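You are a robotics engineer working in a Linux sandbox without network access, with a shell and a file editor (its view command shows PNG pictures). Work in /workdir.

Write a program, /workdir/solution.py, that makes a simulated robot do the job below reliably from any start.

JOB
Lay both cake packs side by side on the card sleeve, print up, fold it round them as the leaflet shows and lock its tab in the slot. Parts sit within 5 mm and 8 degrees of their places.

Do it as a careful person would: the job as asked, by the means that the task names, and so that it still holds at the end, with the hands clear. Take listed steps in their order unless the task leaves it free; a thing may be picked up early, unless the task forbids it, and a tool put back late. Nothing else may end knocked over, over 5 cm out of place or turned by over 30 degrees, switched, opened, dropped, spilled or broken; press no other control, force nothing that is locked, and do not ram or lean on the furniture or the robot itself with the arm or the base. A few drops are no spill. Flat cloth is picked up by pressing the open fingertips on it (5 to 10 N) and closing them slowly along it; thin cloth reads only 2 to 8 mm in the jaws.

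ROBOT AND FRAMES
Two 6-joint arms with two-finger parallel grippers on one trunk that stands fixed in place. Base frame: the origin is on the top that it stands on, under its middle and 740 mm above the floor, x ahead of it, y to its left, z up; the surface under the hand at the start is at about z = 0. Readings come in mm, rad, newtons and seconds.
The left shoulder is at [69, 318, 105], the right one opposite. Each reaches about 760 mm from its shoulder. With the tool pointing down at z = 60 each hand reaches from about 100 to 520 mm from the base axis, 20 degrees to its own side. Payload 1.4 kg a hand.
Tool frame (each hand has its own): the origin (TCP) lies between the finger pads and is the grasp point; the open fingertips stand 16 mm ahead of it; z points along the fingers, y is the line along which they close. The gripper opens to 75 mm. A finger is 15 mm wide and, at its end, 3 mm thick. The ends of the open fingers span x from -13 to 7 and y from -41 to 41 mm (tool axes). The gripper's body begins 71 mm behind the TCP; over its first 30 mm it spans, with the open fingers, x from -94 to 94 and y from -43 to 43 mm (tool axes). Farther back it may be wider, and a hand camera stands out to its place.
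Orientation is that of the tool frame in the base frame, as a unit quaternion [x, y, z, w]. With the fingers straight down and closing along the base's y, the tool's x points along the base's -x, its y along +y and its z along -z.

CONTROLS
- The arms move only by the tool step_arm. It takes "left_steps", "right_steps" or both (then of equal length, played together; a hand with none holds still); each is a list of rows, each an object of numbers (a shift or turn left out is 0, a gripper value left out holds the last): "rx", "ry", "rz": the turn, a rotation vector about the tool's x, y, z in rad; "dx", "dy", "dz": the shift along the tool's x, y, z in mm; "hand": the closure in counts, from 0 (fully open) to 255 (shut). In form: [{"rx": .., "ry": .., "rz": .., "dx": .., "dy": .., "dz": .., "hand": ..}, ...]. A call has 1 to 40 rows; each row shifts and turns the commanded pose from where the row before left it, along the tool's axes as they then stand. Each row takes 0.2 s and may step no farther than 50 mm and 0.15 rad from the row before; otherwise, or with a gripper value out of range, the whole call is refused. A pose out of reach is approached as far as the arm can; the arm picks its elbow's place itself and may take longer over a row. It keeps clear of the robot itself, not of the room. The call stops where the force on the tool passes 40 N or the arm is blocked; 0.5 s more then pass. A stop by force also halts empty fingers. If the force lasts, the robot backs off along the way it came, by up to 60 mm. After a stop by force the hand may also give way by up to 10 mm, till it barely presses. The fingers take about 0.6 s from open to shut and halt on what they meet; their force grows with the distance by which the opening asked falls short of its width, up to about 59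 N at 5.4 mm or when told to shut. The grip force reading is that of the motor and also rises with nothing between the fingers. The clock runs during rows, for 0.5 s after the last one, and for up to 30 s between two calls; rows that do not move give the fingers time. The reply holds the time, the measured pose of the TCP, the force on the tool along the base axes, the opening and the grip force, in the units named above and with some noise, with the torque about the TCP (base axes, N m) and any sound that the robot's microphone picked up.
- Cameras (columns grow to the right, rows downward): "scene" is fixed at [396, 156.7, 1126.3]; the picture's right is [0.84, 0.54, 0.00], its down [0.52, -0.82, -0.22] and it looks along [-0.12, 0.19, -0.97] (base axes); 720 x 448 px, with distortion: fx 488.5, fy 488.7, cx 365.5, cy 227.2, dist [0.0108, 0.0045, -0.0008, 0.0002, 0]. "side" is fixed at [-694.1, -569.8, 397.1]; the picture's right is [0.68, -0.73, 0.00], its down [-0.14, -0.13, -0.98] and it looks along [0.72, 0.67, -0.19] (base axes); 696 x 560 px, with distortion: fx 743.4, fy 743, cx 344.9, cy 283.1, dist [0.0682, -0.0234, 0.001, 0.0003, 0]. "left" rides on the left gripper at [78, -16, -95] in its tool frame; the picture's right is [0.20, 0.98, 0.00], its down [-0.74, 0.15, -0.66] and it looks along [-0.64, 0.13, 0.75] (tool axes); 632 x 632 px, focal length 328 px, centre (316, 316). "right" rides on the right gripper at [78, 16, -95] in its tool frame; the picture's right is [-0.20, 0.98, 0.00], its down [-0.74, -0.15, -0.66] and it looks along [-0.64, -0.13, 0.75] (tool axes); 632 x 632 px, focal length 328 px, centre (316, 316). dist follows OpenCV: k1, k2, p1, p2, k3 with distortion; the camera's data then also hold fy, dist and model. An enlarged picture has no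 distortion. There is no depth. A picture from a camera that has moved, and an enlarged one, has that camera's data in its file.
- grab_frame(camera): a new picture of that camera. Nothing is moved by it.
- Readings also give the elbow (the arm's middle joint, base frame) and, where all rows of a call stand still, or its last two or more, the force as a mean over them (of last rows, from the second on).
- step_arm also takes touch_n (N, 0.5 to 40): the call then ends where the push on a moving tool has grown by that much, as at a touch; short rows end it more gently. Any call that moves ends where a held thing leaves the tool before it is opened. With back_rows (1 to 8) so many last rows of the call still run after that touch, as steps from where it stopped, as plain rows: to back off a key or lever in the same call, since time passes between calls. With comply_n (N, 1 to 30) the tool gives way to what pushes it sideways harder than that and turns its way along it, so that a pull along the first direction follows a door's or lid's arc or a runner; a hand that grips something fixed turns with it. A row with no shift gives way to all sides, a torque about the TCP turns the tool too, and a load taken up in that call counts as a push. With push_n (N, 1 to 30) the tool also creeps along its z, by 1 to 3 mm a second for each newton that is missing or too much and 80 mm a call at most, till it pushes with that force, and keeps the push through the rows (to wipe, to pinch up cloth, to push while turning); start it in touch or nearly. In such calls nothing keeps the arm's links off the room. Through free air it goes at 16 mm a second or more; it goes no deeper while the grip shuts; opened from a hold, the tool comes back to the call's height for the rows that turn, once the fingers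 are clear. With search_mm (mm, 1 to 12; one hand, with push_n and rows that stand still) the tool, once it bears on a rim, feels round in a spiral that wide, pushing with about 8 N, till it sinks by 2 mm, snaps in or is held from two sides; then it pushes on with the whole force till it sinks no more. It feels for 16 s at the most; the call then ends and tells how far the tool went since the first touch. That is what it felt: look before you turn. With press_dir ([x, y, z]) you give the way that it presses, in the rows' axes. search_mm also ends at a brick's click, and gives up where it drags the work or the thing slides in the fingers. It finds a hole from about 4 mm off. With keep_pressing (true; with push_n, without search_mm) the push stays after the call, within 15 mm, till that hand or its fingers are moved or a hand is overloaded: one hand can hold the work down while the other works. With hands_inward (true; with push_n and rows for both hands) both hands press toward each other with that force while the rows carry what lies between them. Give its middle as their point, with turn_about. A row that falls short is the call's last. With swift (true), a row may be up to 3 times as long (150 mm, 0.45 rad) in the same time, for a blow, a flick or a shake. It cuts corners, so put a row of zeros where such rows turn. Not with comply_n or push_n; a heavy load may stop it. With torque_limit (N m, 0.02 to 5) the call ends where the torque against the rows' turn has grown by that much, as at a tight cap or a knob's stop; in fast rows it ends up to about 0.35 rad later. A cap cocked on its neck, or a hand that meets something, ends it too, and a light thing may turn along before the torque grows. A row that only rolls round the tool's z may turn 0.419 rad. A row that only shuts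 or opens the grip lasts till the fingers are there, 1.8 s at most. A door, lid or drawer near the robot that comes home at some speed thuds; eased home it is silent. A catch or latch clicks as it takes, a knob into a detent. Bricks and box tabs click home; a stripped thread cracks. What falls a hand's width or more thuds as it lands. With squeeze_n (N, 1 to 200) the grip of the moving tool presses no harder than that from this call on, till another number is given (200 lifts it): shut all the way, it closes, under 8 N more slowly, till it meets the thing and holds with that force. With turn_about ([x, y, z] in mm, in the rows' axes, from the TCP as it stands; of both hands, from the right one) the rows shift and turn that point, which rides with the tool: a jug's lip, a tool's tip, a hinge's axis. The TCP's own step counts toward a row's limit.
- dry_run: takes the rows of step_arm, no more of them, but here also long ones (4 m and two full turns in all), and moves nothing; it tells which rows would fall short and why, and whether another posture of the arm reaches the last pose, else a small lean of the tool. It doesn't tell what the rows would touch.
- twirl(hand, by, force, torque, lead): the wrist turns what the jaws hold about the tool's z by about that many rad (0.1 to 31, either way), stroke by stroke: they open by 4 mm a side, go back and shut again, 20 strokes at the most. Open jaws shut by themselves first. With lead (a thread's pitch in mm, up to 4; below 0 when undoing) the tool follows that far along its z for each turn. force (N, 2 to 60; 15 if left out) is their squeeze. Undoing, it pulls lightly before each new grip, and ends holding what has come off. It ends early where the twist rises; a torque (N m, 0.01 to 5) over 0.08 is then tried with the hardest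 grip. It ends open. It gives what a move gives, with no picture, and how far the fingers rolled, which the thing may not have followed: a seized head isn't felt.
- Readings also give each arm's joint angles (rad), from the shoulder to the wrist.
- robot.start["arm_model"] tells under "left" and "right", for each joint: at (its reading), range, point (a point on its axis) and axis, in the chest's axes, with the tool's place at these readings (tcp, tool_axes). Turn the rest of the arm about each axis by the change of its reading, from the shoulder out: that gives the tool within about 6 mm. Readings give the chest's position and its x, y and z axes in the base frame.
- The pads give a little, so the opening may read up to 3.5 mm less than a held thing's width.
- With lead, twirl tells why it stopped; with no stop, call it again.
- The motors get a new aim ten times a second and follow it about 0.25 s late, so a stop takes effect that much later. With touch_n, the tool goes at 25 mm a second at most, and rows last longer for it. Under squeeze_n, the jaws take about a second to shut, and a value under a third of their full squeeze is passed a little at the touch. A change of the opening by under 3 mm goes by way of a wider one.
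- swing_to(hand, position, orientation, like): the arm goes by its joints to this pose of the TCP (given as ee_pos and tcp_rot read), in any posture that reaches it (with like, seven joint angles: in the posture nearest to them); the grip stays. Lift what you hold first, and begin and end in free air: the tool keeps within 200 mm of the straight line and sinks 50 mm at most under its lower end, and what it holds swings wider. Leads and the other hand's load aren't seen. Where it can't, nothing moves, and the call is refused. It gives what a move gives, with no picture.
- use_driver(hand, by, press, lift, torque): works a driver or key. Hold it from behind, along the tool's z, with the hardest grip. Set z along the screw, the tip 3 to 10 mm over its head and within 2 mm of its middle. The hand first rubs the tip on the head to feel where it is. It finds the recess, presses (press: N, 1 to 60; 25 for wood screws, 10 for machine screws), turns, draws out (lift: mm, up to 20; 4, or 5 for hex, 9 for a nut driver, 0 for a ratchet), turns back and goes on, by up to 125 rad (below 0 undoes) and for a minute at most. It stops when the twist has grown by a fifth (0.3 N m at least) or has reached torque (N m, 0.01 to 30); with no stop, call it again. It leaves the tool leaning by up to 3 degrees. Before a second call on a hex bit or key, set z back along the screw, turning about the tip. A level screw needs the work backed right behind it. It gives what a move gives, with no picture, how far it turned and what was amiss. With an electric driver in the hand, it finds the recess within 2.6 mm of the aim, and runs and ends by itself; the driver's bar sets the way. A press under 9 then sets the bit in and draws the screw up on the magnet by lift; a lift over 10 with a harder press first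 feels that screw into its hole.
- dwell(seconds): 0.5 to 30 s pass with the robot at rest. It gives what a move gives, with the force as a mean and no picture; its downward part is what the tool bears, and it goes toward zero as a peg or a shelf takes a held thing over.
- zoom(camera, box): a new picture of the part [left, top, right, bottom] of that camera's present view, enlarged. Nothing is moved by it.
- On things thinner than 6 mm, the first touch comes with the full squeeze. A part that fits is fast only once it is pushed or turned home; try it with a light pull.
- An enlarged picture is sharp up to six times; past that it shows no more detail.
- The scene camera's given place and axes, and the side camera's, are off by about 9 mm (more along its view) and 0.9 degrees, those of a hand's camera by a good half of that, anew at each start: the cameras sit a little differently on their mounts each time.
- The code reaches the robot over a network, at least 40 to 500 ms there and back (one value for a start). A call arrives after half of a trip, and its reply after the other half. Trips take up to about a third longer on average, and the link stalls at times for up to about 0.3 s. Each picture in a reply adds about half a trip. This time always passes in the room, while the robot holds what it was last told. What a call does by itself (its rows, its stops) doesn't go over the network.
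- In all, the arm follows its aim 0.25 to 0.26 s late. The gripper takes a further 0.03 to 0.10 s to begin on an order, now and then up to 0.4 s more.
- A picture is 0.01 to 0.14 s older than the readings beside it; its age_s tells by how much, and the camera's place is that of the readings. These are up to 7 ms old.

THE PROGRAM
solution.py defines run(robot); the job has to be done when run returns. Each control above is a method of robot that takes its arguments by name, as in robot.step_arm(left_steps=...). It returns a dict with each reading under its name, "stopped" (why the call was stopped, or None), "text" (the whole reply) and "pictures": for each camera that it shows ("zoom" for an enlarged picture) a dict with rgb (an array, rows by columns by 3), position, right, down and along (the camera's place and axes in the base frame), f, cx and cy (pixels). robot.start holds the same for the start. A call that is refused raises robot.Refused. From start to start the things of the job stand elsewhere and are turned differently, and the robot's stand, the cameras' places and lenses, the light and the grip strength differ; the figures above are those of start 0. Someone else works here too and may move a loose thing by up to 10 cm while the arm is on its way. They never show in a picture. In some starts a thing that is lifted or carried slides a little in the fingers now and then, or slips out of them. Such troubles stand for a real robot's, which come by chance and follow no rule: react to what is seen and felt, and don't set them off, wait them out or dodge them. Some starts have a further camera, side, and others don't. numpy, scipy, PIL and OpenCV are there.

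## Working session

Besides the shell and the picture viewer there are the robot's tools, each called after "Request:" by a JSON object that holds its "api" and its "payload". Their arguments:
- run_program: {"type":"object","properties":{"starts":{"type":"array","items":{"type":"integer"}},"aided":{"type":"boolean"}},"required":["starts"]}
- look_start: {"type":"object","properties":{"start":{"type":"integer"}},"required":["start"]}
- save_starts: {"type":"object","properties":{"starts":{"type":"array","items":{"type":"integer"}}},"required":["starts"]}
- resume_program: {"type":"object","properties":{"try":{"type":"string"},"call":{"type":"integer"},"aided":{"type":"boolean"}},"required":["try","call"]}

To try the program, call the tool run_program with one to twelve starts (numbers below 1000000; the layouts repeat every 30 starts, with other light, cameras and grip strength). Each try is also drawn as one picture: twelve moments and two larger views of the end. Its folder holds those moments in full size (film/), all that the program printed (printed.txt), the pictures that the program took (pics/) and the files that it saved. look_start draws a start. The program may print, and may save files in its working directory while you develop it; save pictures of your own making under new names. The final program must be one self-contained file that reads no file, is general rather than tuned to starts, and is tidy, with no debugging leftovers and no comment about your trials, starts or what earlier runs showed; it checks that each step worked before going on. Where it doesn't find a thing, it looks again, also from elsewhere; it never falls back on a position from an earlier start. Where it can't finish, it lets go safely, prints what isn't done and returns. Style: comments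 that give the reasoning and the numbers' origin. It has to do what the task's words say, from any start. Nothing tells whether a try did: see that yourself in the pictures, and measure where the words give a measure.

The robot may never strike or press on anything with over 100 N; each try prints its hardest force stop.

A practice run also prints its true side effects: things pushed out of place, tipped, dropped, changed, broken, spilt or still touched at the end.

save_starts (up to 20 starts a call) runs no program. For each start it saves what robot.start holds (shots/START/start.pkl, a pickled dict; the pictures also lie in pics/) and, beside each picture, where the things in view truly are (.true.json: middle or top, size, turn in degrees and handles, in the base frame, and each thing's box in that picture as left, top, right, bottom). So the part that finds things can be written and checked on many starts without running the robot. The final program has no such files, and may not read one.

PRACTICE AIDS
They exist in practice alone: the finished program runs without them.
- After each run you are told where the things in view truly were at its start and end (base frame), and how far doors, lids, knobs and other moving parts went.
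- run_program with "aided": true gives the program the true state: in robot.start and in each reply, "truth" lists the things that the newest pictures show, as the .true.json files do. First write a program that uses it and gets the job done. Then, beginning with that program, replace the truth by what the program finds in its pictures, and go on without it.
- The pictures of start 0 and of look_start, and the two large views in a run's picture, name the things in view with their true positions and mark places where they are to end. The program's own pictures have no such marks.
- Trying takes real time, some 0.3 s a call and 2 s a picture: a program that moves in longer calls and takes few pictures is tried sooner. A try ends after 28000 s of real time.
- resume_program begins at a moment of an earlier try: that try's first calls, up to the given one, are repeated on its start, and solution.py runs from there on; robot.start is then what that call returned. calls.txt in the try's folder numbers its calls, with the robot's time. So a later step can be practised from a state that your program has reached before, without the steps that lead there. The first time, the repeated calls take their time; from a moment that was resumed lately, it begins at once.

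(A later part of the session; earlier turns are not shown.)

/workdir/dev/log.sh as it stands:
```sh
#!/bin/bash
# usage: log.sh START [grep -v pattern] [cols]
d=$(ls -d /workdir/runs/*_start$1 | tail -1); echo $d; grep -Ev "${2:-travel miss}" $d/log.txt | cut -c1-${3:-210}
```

```bash
cd /workdir; dev/log.sh 29 'travel miss|^        T|see hand' 200 | head -120
```

```text
/workdir/runs/034_start29
room leaflet [328.6 146.5] -136.0 edges [565.4  66.3 258.6 637.7] offsets [0. 0. 0. 0. 0. 0.] shift [0. 0. 0.] true leaflet [325.5 146.2]
room leaflet [328.6 146.5] -136.0 edges [565.4  66.3 258.6 637.7] offsets [0. 0. 0. 0. 0. 0.] shift [0. 0. 0.] true leaflet [325.5 146.2]
2 see scene [0] ok[0] no[] [188   0   0]/[189   0   0] 0.3s jump[-10.   -0.2   0. ] B[ 236  280 -135] f[ 0  0 20] P(365.0,29.2,20/135) P(365.0,29.2,20/135)
2 see scene [1] ok[1] no[] [ 0 84  0]/[ 0 84  0] 0.2s jump[-3.9  0.6  0. ] B[ 233  278 -135] f[ 0  0 20] P(-286.2,-57.6,20/74) P(361.4,29.5,20/135)
2 see scene [2] ok[2] no[] [ 0  0 94]/[ 0  0 94] 0.2s jump[4.1 0.8 0. ] B[ 235  281 -135] f[ 0  0 20] P(-286.6,-57.6,20/73) P(-268.4,137.7,20/90)
room leaflet [327.4 141.7] -136.0 edges [565.4  74.3 266.6 645.7] offsets [-1.2  0.5 -0.1  5.3 -4.2 -1.3] shift [ 4.3 -2.6 -5.7] true leaflet [325.5 146.2]
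10 > bring_sleeve [38s]
plan [235.4 280.5] -135.0 -> [441.2 500.6] 119.0 room [-113.8   34.8] cam 1.0 len 631 aside [(0, array([231.2, 134.7,   0.8]))]
10 > pick_up [38s]
13 settle 2.2 -> 2.2 in 0
14 settle 2.2 -> 2.2 in 0
16 < pick_up B[-312.5  -54.7   43.1] A[-265.1  -68.4   43.8] w49.3 miss6.6 F[0.3, 0.4, -1.2] T[ 228  286 -135] f[0, 0, 20] P(-287.1,-60.8,40/74 tilt1) P(-271.5,137.2,20/90)
21 settle 3.6 -> 1.0 in 2
25 settle 2.7 -> 1.0 in 3
26 > release [92s]
28 < release B[104.9 131.2  49.3] A[106.6  68.9  50.1] w62.3 miss2.9 F[-0.2, 0.1, -0.4] T[ 228  286 -135] f[0, 0, 20] P(105.4,98.3,20/2) P(-271.5,137.2,20/90)
plan [235.3 279.5] -135.0 -> [440.9 500.1] 119.0 room [-114.5   34.9] cam 1.0 len 630 aside []
29 > stroke [99s]
31 > press [110s]
32 settle 1.0 -> 1.0 in 0
33 < press sunk -5.0 B[-47.2  -0.5   3.5] A[27.7 -0.6  3.1] w74.9 miss6.6 F[-0.9, 1.0, 8.1]
37 < stroke B[-13.  -41.7  46.4] A[ 57.5 -61.7  61.9] w74.9 miss3.0 FNone T[ 273  330 -135] f[0, 0, 20] P(168.3,97.6,20/2) P(-208.6,136.5,20/90)
plan [302.9 344.7] -135.0 -> [392.6 420.7] 105.0 room [-17.3  40.2] cam 1.0 len 466 aside []
37 > stroke [128s]
39 > press [134s]
42 settle 2.0 -> 1.3 in 2
43 < press sunk -5.0 B[4.9 0.7 3.7] A[79.8  0.6  2.9] w74.9 miss7.4 F[-0.8, -0.1, 6.2]
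47 < stroke B[ 13.3 -43.5  52.3] A[ 82.3 -72.2  57.8] w74.9 miss2.3 FNone T[ 325  353 -152] f[0, 0, 20] P(189.1,138.4,20/19) P(-182.7,65.4,20/107)
plan [334.5 345.8] -152.0 -> [392.9 421.8] 105.0 room [-14.5  40.4] cam 1.0 len 413 aside []
47 > stroke [154s]
50 > press [171s]
51 settle 0.5 -> 0.5 in 0
52 < press sunk -5.0 B[57.8  0.2  2.5] A[132.7   0.2   2.4] w74.9 miss5.4 F[-1.9, 1.7, 7.1]
56 < stroke B[68.7 44.9 61.1] A[136.4  12.8  58.8] w74.9 miss2.0 FNone T[364 389 180] f[0, 0, 20] P(141.0,247.0,20/47) P(-153.0,8.0,20/135)
plan [373.2 381.8] 179.0 -> [392.9 421.8] 105.0 room [-55.7  40.4] cam 1.0 len 293 aside []
56 > stroke [192s]
58 > press [197s]
59 settle 1.4 -> 1.4 in 0
60 < press sunk -5.0 B[57.2 -0.7  2.4] A[132.1  -1.    2.1] w74.9 miss5.5 F[-0.3, 1.0, 5.2]
64 < stroke B[66.6 54.6 61.8] A[128.7  12.7  61.3] w74.9 miss2.3 FNone T[398 423 161] f[0, 0, 20] P(74.0,322.7,20/66) P(-126.2,1.0,20/154)
plan [407.4 415.4] 161.0 -> [436.5 494.1] 118.0 room [-92.7  36. ] cam 1.0 len 261 aside []
64 > stroke [216s]
66 > press [220s]
67 settle 1.1 -> 1.1 in 0
68 < press sunk -5.0 B[57.3 -0.1  2.1] A[132.2   0.2   2.1] w74.9 miss5.2 F[-0.2, -0.2, 5.6]
72 < stroke B[48.3 14.6 63. ] A[122.    1.3  61.5] w74.9 miss2.5 FNone T[411 485 148] f[0, 0, 20] P(-22.3,390.5,20/79) P(-145.0,32.0,20/167)
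plan [422.  476.7] 148.0 -> [435.7 493.3] 118.0 room [-43.1  36.1] cam 1.0 len 119 aside []
72 > stroke [240s]
74 > press [244s]
76 settle 2.5 -> 1.5 in 1
77 < press sunk -5.0 B[58.5 -1.4  1.7] A[133.4  -1.8   1.8] w74.9 miss5.2 F[-0.1, -0.5, 2.8]
81 < stroke B[50.4 17.7 64.7] A[121.4  -6.2  64.2] w74.9 miss1.5 FNone T[421 501 134] f[0, 0, 20] P(-120.7,391.8,20/93) P(-153.0,14.3,20/1)
plan [433.5 492.9] 133.0 -> [436.4 493.7] 118.0 room [ 2.7 36.1] cam 1.0 len 58 aside []
81 > stroke [263s]
83 > press [267s]
87 settle 5.7 -> 2.6 in 3
88 < press sunk -5.0 B[ 6.  -1.   1.9] A[80.9 -1.4  1.8] w74.9 miss5.2 F[1.6, 1.9, 2.3]
92 < stroke B[28.1 19.1 60.3] A[101.3   4.   63.6] w74.9 miss2.6 FNone T[423 503 132] f[0, 0, 20] P(-134.4,390.2,20/95) P(-153.6,11.8,20/3)
plan [436.  494.5] 131.0 -> [434.4 491.5] 118.0 room [ 3.8 36.5] cam 1.0 len 61 aside []
92 > stroke [283s]
94 > press [287s]
97 settle 4.7 -> 0.8 in 2
98 < press sunk -5.0 B[58.  -1.1  2.3] A[132.9  -0.9   2.2] w74.9 miss5.5 F[0.5, 0.4, 2.7]
102 < stroke B[45.  28.  64.8] A[118.2  12.2  64.3] w74.9 miss1.6 FNone T[423 505 127] f[0, 0, 20] P(-169.5,378.2,20/100) P(-155.6,-0.4,20/8)
plan [437.1 495.8] 126.0 -> [434.2 491.2] 118.0 room [10.7 36.6] cam 1.0 len 43 aside []
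102 > stroke [303s]
104 > press [307s]
107 settle 4.4 -> 0.8 in 2
108 < press sunk -5.0 B[57.8 -0.5  1.7] A[132.7  -0.4   1.8] w74.9 miss4.7 F[0.4, 0.2, 3.4]
112 < stroke B[46.2 31.3 63.3] A[120.1  19.3  63. ] w74.9 miss2.7 FNone T[423 503 125] f[0, 0, 20] P(-181.0,370.9,20/102) P(-153.9,-7.0,20/10)
plan [436.9 494. ] 124.0 -> [434.  490.6] 118.0 room [16.4 36.7] cam 1.0 len 40 aside []
112 > stroke [324s]
114 > press [329s]
116 settle 2.7 -> 1.0 in 1
117 < press sunk -5.0 B[58.  -1.3  2. ] A[132.9  -1.1   2.2] w74.9 miss5.4 F[0.7, 0.4, 2.5]
121 < stroke B[42.9 27.  66.9] A[117.3  19.1  65.3] w74.9 miss2.0 FNone T[421 502 122] f[0, 0, 20] P(-200.4,358.7,20/105) P(-153.5,-17.3,20/13)
plan [435. 493.] 121.0 -> [434.2 491.1] 118.0 room [26.5 36.6] cam 1.0 len 9 aside []
121 < bring_sleeve B[42.9 27.  66.9] A[117.3  19.1  65.3] w74.9 miss2.0 FNone T[421 502 122] f[0, 0, 20] P(-200.4,358.7,20/105) P(-153.5,-17.3,20/13)
121 > lay_packs [344s]
121 > pick_up [344s]
124 settle 2.6 -> 2.6 in 0
126 settle 2.5 -> 1.2 in 1
128 < pick_up B[-160.1    8.4   46.2] A[-148.7  -39.3   45.3] w49.0 miss4.4 F[-1.2, -0.2, -1.9] T[421 502 122] f[0, 0, 20] P(-200.4,358.7,20/105) P(-153.0,-16.4,42/13 tilt1)
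133 settle 2.8 -> 0.6 in 2
136 settle 1.9 -> 0.9 in 2
137 > release [392s]
139 < release B[ 5.4 -5.8 58.6] A[67.3 -5.8 58.4] w61.9 miss5.7 F[-0.2, 0.0, -2.0] T[421 502 122] f[0, 0, 20] P(-200.4,358.7,20/105) P(35.3,-2.0,22/90)
140 > pick_up [399s]
143 settle 1.4 -> 1.4 in 0
144 settle 1.4 -> 1.4 in 0
146 < pick_up B[-223.2  354.9   48.5] A[-175.6  367.6   48.7] w49.3 miss2.2 F[-0.1, 0.2, -0.9] T[421 502 122] f[0, 0, 20] P(-200.4,358.7,46/105) P(35.3,-2.0,22/90)
152 settle 3.2 -> 3.9 in 3
156 settle 4.3 -> 2.5 in 3
157 > release [458s]
159 < release B[-49.2   0.7  53.4] A[ 5.2  1.  53.9] w54.4 miss0.9 F[-0.8, -0.2, 0.1] T[420 504 122] f[0, 0, 20] P(-22.5,-0.1,22/91) P(38.9,-1.9,22/89)
160 < lay_packs B[-49.7   0.   53.2] A[ 4.7  0.8 53.5] w54.4 miss0.9 FNone T[420 504 122] f[0, 0, 20] P(-22.5,-0.1,22/91) P(38.9,-1.9,22/89)
160 > lock [464s]
160 > snug_packs [464s]
161 > press [466s]
163 settle 2.0 -> 1.0 in 1
164 < press sunk -5.0 B[-30.4  -0.3  43.2] A[44.5 -0.3 43. ] w74.9 miss6.3 F[1.9, 0.7, 5.8]
168 < snug_packs B[-14.9  12.6  75.4] A[58.6 26.8 78.2] w74.9 miss0.7 FNone T[420 504 122] f[0, 0, 20] P(-16.6,-0.2,22/91) P(33.1,-1.8,22/91)
168 > crease [479s]
173 settle 5.9 -> 0.8 in 3
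176 settle 1.9 -> 0.9 in 2
193 > see_folds [559s]
195 < see_folds B[29.2 55.3 85.2] A[ 61.9  -0.8 122.6] w74.9 miss2.2 FNone T[430 501 122] f[39, 25, 64] P(-16.6,-0.2,22/91) P(33.6,-1.0,22/91)
195 < crease B[29.2 55.3 85.2] A[ 61.9  -0.8 122.6] w74.9 miss2.2 FNone T[430 501 122] f[39, 25, 64] P(-16.6,-0.2,22/91) P(33.6,-1.0,22/91)
199 settle 3.8 -> 1.4 in 1
206 settle 1.9 -> 1.5 in 2
206 dbg ready B[-49.   -0.2  36.9] A[-6.1 -0.4 58.8] w48.2 miss1.5 F[0.4, 0.2, 0.7] T[430 501 122] f[82, 89, 86] P(-17.5,0.3,22/90) P(32.2,-1.3,22/90)
207 dbg (6, 0) B[-49.1  -0.4  32.8] A[-6.1 -0.5 54.6] w48.2 miss3.2 F[-0.2, -1.1, 0.4] T[430 501 122] f[82, 92, 83] P(-16.6,-0.2,22/90) P(33.1,-1.8,22/90)
208 dbg (12, 0) B[-49.5  -0.5  28.3] A[-6.6 -0.6 50.1] w48.2 miss4.7 F[0.7, 0.1, 1.3] T[430 501 122] f[82, 96, 78] P(-15.8,-0.7,22/90) P(34.5,-1.5,22/90)
209 dbg (18, 0) B[-49.2  -0.7  25.1] A[-6.4 -0.8 47.3] w48.2 miss7.6 F[-1.7, -1.5, 3.4] T[430 502 122] f[82, 98, 76] P(-15.3,0.1,22/90) P(34.5,-1.5,22/90)
210 dbg (19, 2) B[-45.9  -2.4  25.5] A[-5.4 -2.  48.1] w46.4 miss9.5 F[0.0, -0.7, 2.0] T[427 508 123] f[88, 91, 80] P(-18.0,-0.2,22/90) P(32.2,-1.8,22/90)
211 dbg (19, 4) B[-44.1  -3.5  25.5] A[-6.1 -3.1 48.2] w44.3 miss9.9 F[-0.4, 1.2, 1.5] T[427 510 123] f[89, 91, 82] P(-16.6,0.1,22/90) P(34.7,-3.5,22/90)
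212 dbg (20, 6) B[-42.6  -3.6  25.2] A[-6.6 -3.2 47.9] w42.5 miss10.5 F[0.5, -0.4, 1.2] T[427 510 123] f[87, 92, 83] P(-16.6,0.1,22/90) P(34.7,-3.5,22/90)
213 dbg (21, 8) B[-40.7  -3.6  24.5] A[-7.4 -3.1 47.2] w40.3 miss10.8 F[-1.5, 0.1, 2.0] T[427 511 123] f[83, 97, 80] P(-16.1,0.9,22/90) P(34.7,-3.5,22/90)
215 > see_folds [625s]
```

View /workdir/runs/034_start29/film.png

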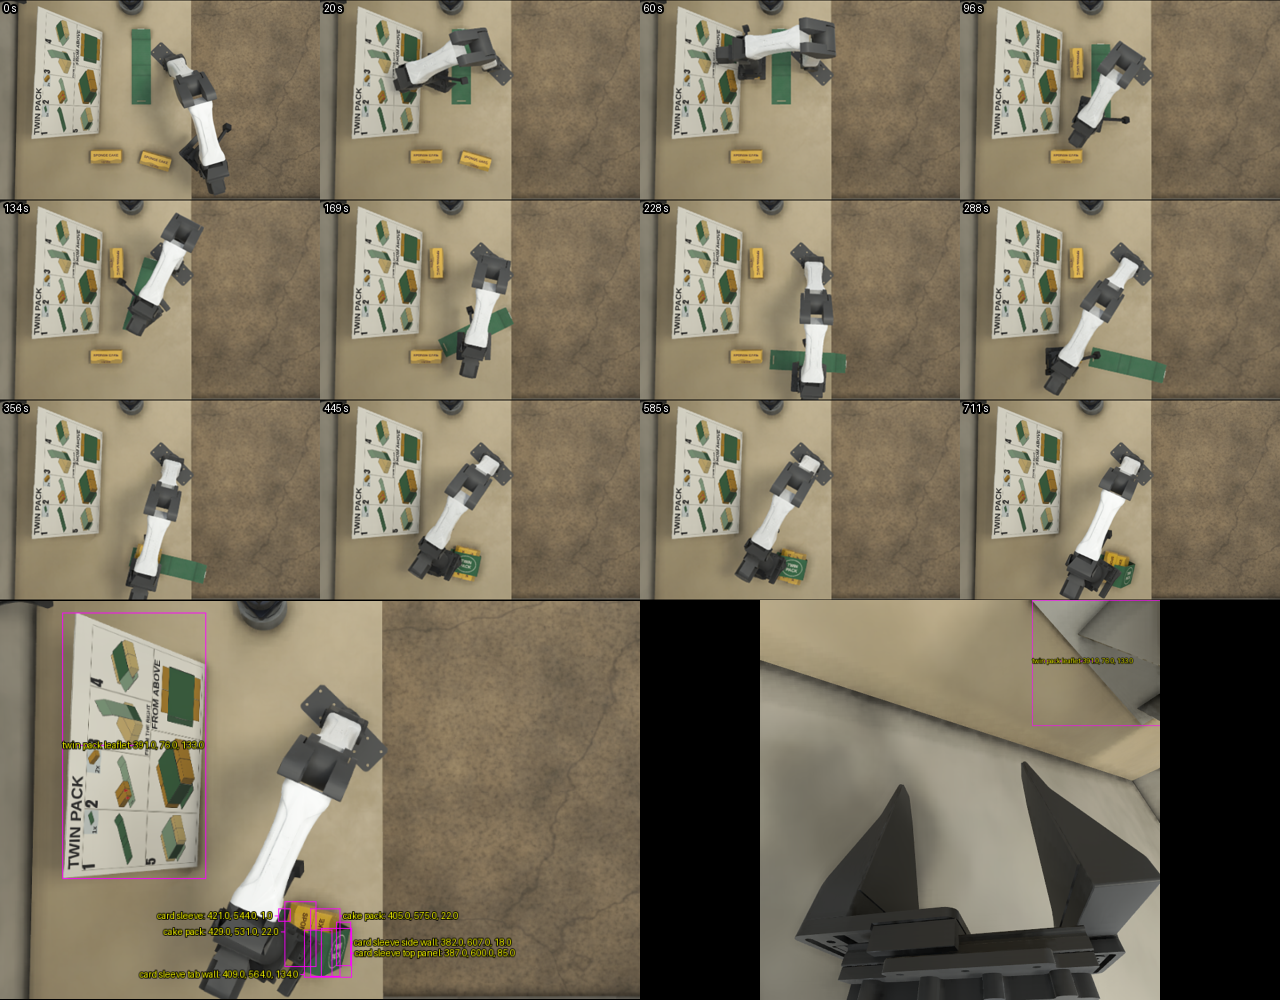

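```bash
cd /workdir; dev/log.sh 29 'travel miss|^        T|see hand|settle|> ' 170 | sed -n '/^215/,$p' | grep -E 'dbg' | awk 'NR<=24' | sed 's/ w[0-9.]* miss/ m/'; ls runs/029*/pics runs/030*/pics; cut -c1-120 runs/020*/printed.txt
```

```text
runs/029_start29/pics:
220_left.json
220_left.png
229_left.json
229_left.png
232_side.json
232_side.png
233_zoom.json
233_zoom.png

runs/030_start29/pics:
236_left.json
236_left.png
238_left.json
238_left.png
241_side.json
241_side.png
242_zoom.json
242_zoom.png
 t 135.9 w 67.7 lag [0.4 0.2 0. ] sleeve [356.0, 443.0, 1.0] -125.0 t0 tip [112.2   5.   29.5] F [ 1.  -0.3 -0.3] top=-0
press t 140.5 w 67.7 lag [-0.   2.5  5.1] sleeve [356.0, 443.0, 1.0] -125.0 t0 tip [132.9  -1.4   0.9] F [-1.1  1.8  3.8
1 t 142.7 w 67.7 lag [ 7.  -0.3  4.6] sleeve [354.0, 448.0, 1.0] -133.0 t0 tip [130.3 -13.9   0.5] F [-1.4  1.7  3.1] to
2 t 144.7 w 67.7 lag [ 3.2 -2.8  3.9] sleeve [353.0, 448.0, 1.0] -133.0 t0 tip [119.9 -54.7   0.2] F [ 1.1 -0.2  2.3] to
3 t 146.8 w 67.3 lag [ -1.9 -12.4   3.7] sleeve [352.0, 450.0, 1.0] -136.0 t0 tip [109.4 -77.5   1.1] F [3.5 4.2 3.7] to
up t 148.3 w 67.7 lag [ 0.3  1.3 -0.6] sleeve [352.0, 450.0, 1.0] -136.0 t0 tip [ 97.9 -86.8  49.3] F [ 0.3  0.4 -0.6] t
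press t 156.0 w 67.7 lag [0.5 2.8 5.5] sleeve [352.0, 450.0, 1.0] -136.0 t0 tip [132.6  -1.8   1.2] F [-0.9 -0.2  5.4] t
1 t 158.2 w 67.7 lag [ 0.8 -8.5  3. ] sleeve [348.0, 458.0, 1.0] -150.0 t0 tip [131.  -29.2  -0.2] F [3.  1.7 1.5] top=-
2 t 160.2 w 67.7 lag [ 0.6 -3.6  4.3] sleeve [356.0, 477.0, 1.0] -169.0 t0 tip [119.9 -48.2   0.5] F [1.6 1.3 2.1] top=-
3 t 162.3 w 67.7 lag [-4.4 -1.   4.7] sleeve [368.0, 489.0, 1.0] 175.0 t0 tip [ 98.1 -66.2   0.9] F [ 1.   1.2 -0.2] top
up t 163.7 w 67.7 lag [-1.8  0.7  1.3] sleeve [368.0, 489.0, 1.0] 175.0 t0 tip [ 95.7 -68.2  51.1] F [ 0.7  0.1 -2.1] to
```

```bash
cd /workdir && ls && ls src dev runs && wc -l src/* && cat dev/build.sh dev/hook.py dev/log.sh
```

```text
__pycache__
dev
pics
runs
shots
solution.py
src
start0
view
dev:
build.sh
cal1.py
cal2.py
cal3.py
cal4.py
cal_006_start29.pkl
e1.py
e10.py
e11.py
e12.py
e13.py
e14.py
e15.py
e16.py
e17.py
e18.py
e19.py
e2.py
e20.py
e21.py
e22.py
e3.py
e4.py
e5.py
e6.py
e7.py
e8.py
e9.py
ekf.py
hook.py
kin.py
kin0.py
last.sh
leaf.py
lib0.py
lib1.py
lib2.py
log.sh
mont.py
ortho.py
ov_arm.py
overview.py
p1.py
p2.py
plan.py
poses_006_start29.pkl
replay.py
survey.pkl
survey.py
t.py
t_survey.py
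tips.py
vis0.py

runs:
002_start1
004_start6
005_start27
006_start29
007_start29
008_start29
009_start29
010_start29
011_start29
012_start29
013_start29
014_start29
015_start29
016_start29
017_start29
018_start29
019_start29
020_start29
021_start29
022_start29
023_start29
024_start29
025_start29
026_start29
027_start29
028_start29
029_start29
030_start29
032_start29
033_start0
033_start29
033_start5
034_start29

src:
a_geometry.py
b_things.py
c_belief.py
d_plans.py
e_motion.py
f_cell.py
g_job.py
  160 src/a_geometry.py
  259 src/b_things.py
  344 src/c_belief.py
  298 src/d_plans.py
   97 src/e_motion.py
  246 src/f_cell.py
  390 src/g_job.py
 1794 total
#!/bin/bash
# usage: build.sh [dev files...]
cd /workdir; cat src/[a-z]_*.py "$@" > solution.py; python3 -m py_compile solution.py && wc -l solution.py


# ======================= dev hooks
import pickle, time as _time, traceback
np.set_printoptions(precision=1, suppress=True, linewidth=220)
TRUTH = {}
_print = print; _log = open('log.txt', 'w'); _T0 = _time.time()
def print(*a, **k):
    _print(*a, file=_log, flush=True)
    if a and isinstance(a[0], str) and a[0].startswith(('Setback', 'Giving', 'Both', 'Trace', 'END')): _print(*a)
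LOG = []
class Spy:
    def __init__(s, robot):
        s._r = robot; s.start = robot.start; s.Refused = robot.Refused; s.n = 0; s.note(robot.start)
    def note(s, r):
        s.last = r
        for t in r.get('truth') or []:
            if t['name'] != 'cake pack': TRUTH[t['name']] = t
        P = [t for t in r.get('truth') or [] if t['name'] == 'cake pack']
        if r.get('truth'): TRUTH['packs'] = P
        return r
    def __getattr__(s, k):
        def call(**kw):
            s.n += 1
            r = s.note(getattr(s._r, k)(**kw))
            for l in r['text'].split('\n'):
                if l.startswith('heard'): print('   ', s.n, l)
            return r
        return call
def _sp(t): return np.r_[t['centre'][:2], rad(t['yaw'])]
def truth_line(B=None):
    if 'card sleeve' not in TRUTH: return ''
    S = flat(_sp(TRUTH['card sleeve'])); o = f"T{np.r_[S[:2,3], TRUTH['card sleeve']['yaw']].round().astype(int)}"
    if TRUTH['card sleeve']['tilt']: o += f" tilt{TRUTH['card sleeve']['tilt']}"
    o += ' f' + str([round(TRUTH.get('card sleeve ' + k, {}).get('now', -99)) for k in ('side wall', 'top panel', 'tab wall')])
    for t in TRUTH.get('packs', []):
        e = spot_of(inv(S) @ flat(_sp(t))); o += f" P({e[0]:.1f},{e[1]:.1f},{t['centre'][2]:.0f}/{np.degrees(e[2])%180:.0f}" + (f" tilt{t['tilt']}" if t['tilt'] else '') + ')'
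    return o
def belief_line(c):
    B = c.belief; th = B.things()
    if B.held: th[B.held] = c.tool() @ th[B.held]
    s = spot_of(th[0]); o = f"B{np.r_[s[:2], np.degrees(s[2])].round().astype(int)} f{np.degrees(B.folds()).round().astype(int)}"
    for T in th[1:]:
        e = spot_of(inv(th[0]) @ T); o += f" P({e[0]:.1f},{e[1]:.1f},{T[2,3]+20:.0f}/{np.degrees(e[2])%180:.0f})"
    return o
def overlay(B, p):
    im = p.rgb[..., ::-1].astype('B').copy(); im[p.blind, 2] = 120
    try:
        o = Outline(p, B.camera(p), B.boxes(p.joints), (0, 1, 2), p.blind); uv = B.predict(p, o, B.x); out, h = o.measure(p, uv, 3)
        for a, b, c in zip(uv, out, h): cv2.circle(im, tuple(np.int32(a + .5)), 1, (255, 0, 0) if c and not abs(b) < 2.4 else (0, 255, 0) if abs(b) < 2.4 else (0, 0, 255), -1)
    except Exception as e: print('overlay', e)
    return im
CELL = []
_see = Belief.see; _fit = Belief.fit; _depth = [0]
def fit(B, p, things):
    r = _fit(B, p, things); B._last = r[2], r[3]; return r
def see(B, p, things=(0, 1, 2)):
    if _depth[0]: return _see(B, p, things)
    c = CELL[0]; t0 = _time.process_time(); before = B.tool(c.arm.q); rel0 = inv(before) @ B.things()[0]
    state = pickle.dumps(B.__dict__)
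    _depth[0] = 1
    try: r = _see(B, p, things)
    finally: _depth[0] = 0
    n = c.robot.n; jump = (inv(B.things()[0]) @ B.tool(c.arm.q) - inv(rel0))[:3, 3]
    print(f"{n} see {'scene' if p.mount is None else 'hand'} {list(things)} ok{sorted(r[0])} no{sorted(r[1])} {B._last[0]}/{B._last[1]} {_time.process_time()-t0:.1f}s jump{jump} {belief_line(c)}\n        {truth_line()}")
    cv2.imwrite(f'ov{n:03d}.jpg', overlay(B, p))
    pickle.dump(dict(B=pickle.loads(state), things=things, p={k: (v.astype('B') if k == 'rgb' else v) for k, v in p.__dict__.items() if k in ('rgb', 'given', 'focal', 'centre', 'distortion', 'size', 'mount', 'joints')}, blind=np.packbits(p.blind), truth=dict(TRUTH)), open(f'see{n:03d}.pkl', 'wb'))
    return r
Belief.see = see; Belief.fit = fit
_learn = Arm.learn
def learn(a):
    LOG.append((a.goal.copy(), a.heading.copy(), joints_for(a.aim, a.side) - a.q, a.weight_torques(a.goal)))
    print(a.robot.n, 'travel miss %.1f' % a.miss(), 'lag', (joints_for(a.aim, a.side) - a.q) * 1e3, 'head', a.heading.astype(int), 'err', (a.goal - a.q) * 1e3)
    _learn(a)
Arm.learn = learn
_mr = Cell.measure_room
def mr(c):
    CELL[:] = [c]; _mr(c)
    print('room leaflet', c.leaflet[:2], np.degrees(c.leaflet[2]).round(), 'edges', c.room.table.inside(c.room.base), 'offsets', np.degrees(c.belief.x[:6]), 'shift', c.belief.x[Belief.AT['shift']], 'true leaflet', spot_of(flat(_sp(TRUTH['twin pack leaflet'])) @ shift(0, -96))[:2] if 'twin pack leaflet' in TRUTH else '')
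Cell.measure_room = mr

def tips_line(c):
    P = placed(inv(c.sleeve()) @ c.tool(), [[0, s * c.arm.width / 2, TIP] for s in (-1, 1)]); P = P[np.argsort(P[:, 0] + .3 * P[:, 2])]
    return f"B{P[0]} A{P[1]} w{c.arm.width} miss{c.arm.miss():.1f} F{c.robot.last.get(c.arm.name + '_contact_force')}"
def debug(c, tag): print(c.robot.n, 'dbg', tag, tips_line(c), truth_line())
Job.debug = debug
def traced(cls, name, show=lambda c, a, r: ''):
    f = getattr(cls, name)
    def g(c, *a, **k):
        print(f"{c.robot.n} > {name} [{_time.time()-_T0:.0f}s]"); r = f(c, *a, **k); print(c.robot.n, '<', name, show(c, a, r)); return r
    setattr(cls, name, g)
for _n in 'bring_sleeve stroke pick_up release lay_packs snug_packs crease lock let_go find see_folds'.split():
    if _n != 'find': traced(Job, _n, lambda c, a, r: tips_line(c) + ' ' + truth_line())
traced(Cell, 'press', lambda c, a, r: f'sunk {r[2,3]:.1f} ' + tips_line(c))
_settle = Arm.settle
def settle(a, within=1.2):
    m = a.miss(); n = a.robot.n; _settle(a, within); print(a.robot.n, f'settle {m:.1f} -> {a.miss():.1f} in {a.robot.n-n}')
Arm.settle = settle
_plan = Slides.plan
def plan(S, sleeve, packs):
    path, aside = _plan(S, sleeve, packs); f, cam = S.room.folding_room(path[[0, -1]])
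    print('plan', path[0, :2], np.degrees(path[0, 2]).round(), '->', path[-1, :2], np.degrees(path[-1, 2]).round(), 'room', f, 'cam', cam[1], 'len %.0f' % S.apart(path[1:], path[:-1]).sum(), 'aside', aside)
    return path, aside
Slides.plan = plan
_run = run
def run(robot):
    robot = Spy(robot)
    try: _run(robot)
    except Exception: print(traceback.format_exc())
    print('END', robot.n, 'calls', f'{_time.time()-_T0:.0f}s', truth_line(), '|', belief_line(CELL[0]))
    pickle.dump(LOG, open('lag.pkl', 'wb'))
#!/bin/bash
# usage: log.sh START [grep -v pattern] [cols]
d=$(ls -d /workdir/runs/*_start$1 | tail -1); echo $d; grep -Ev "${2:-travel miss}" $d/log.txt | cut -c1-${3:-210}
```

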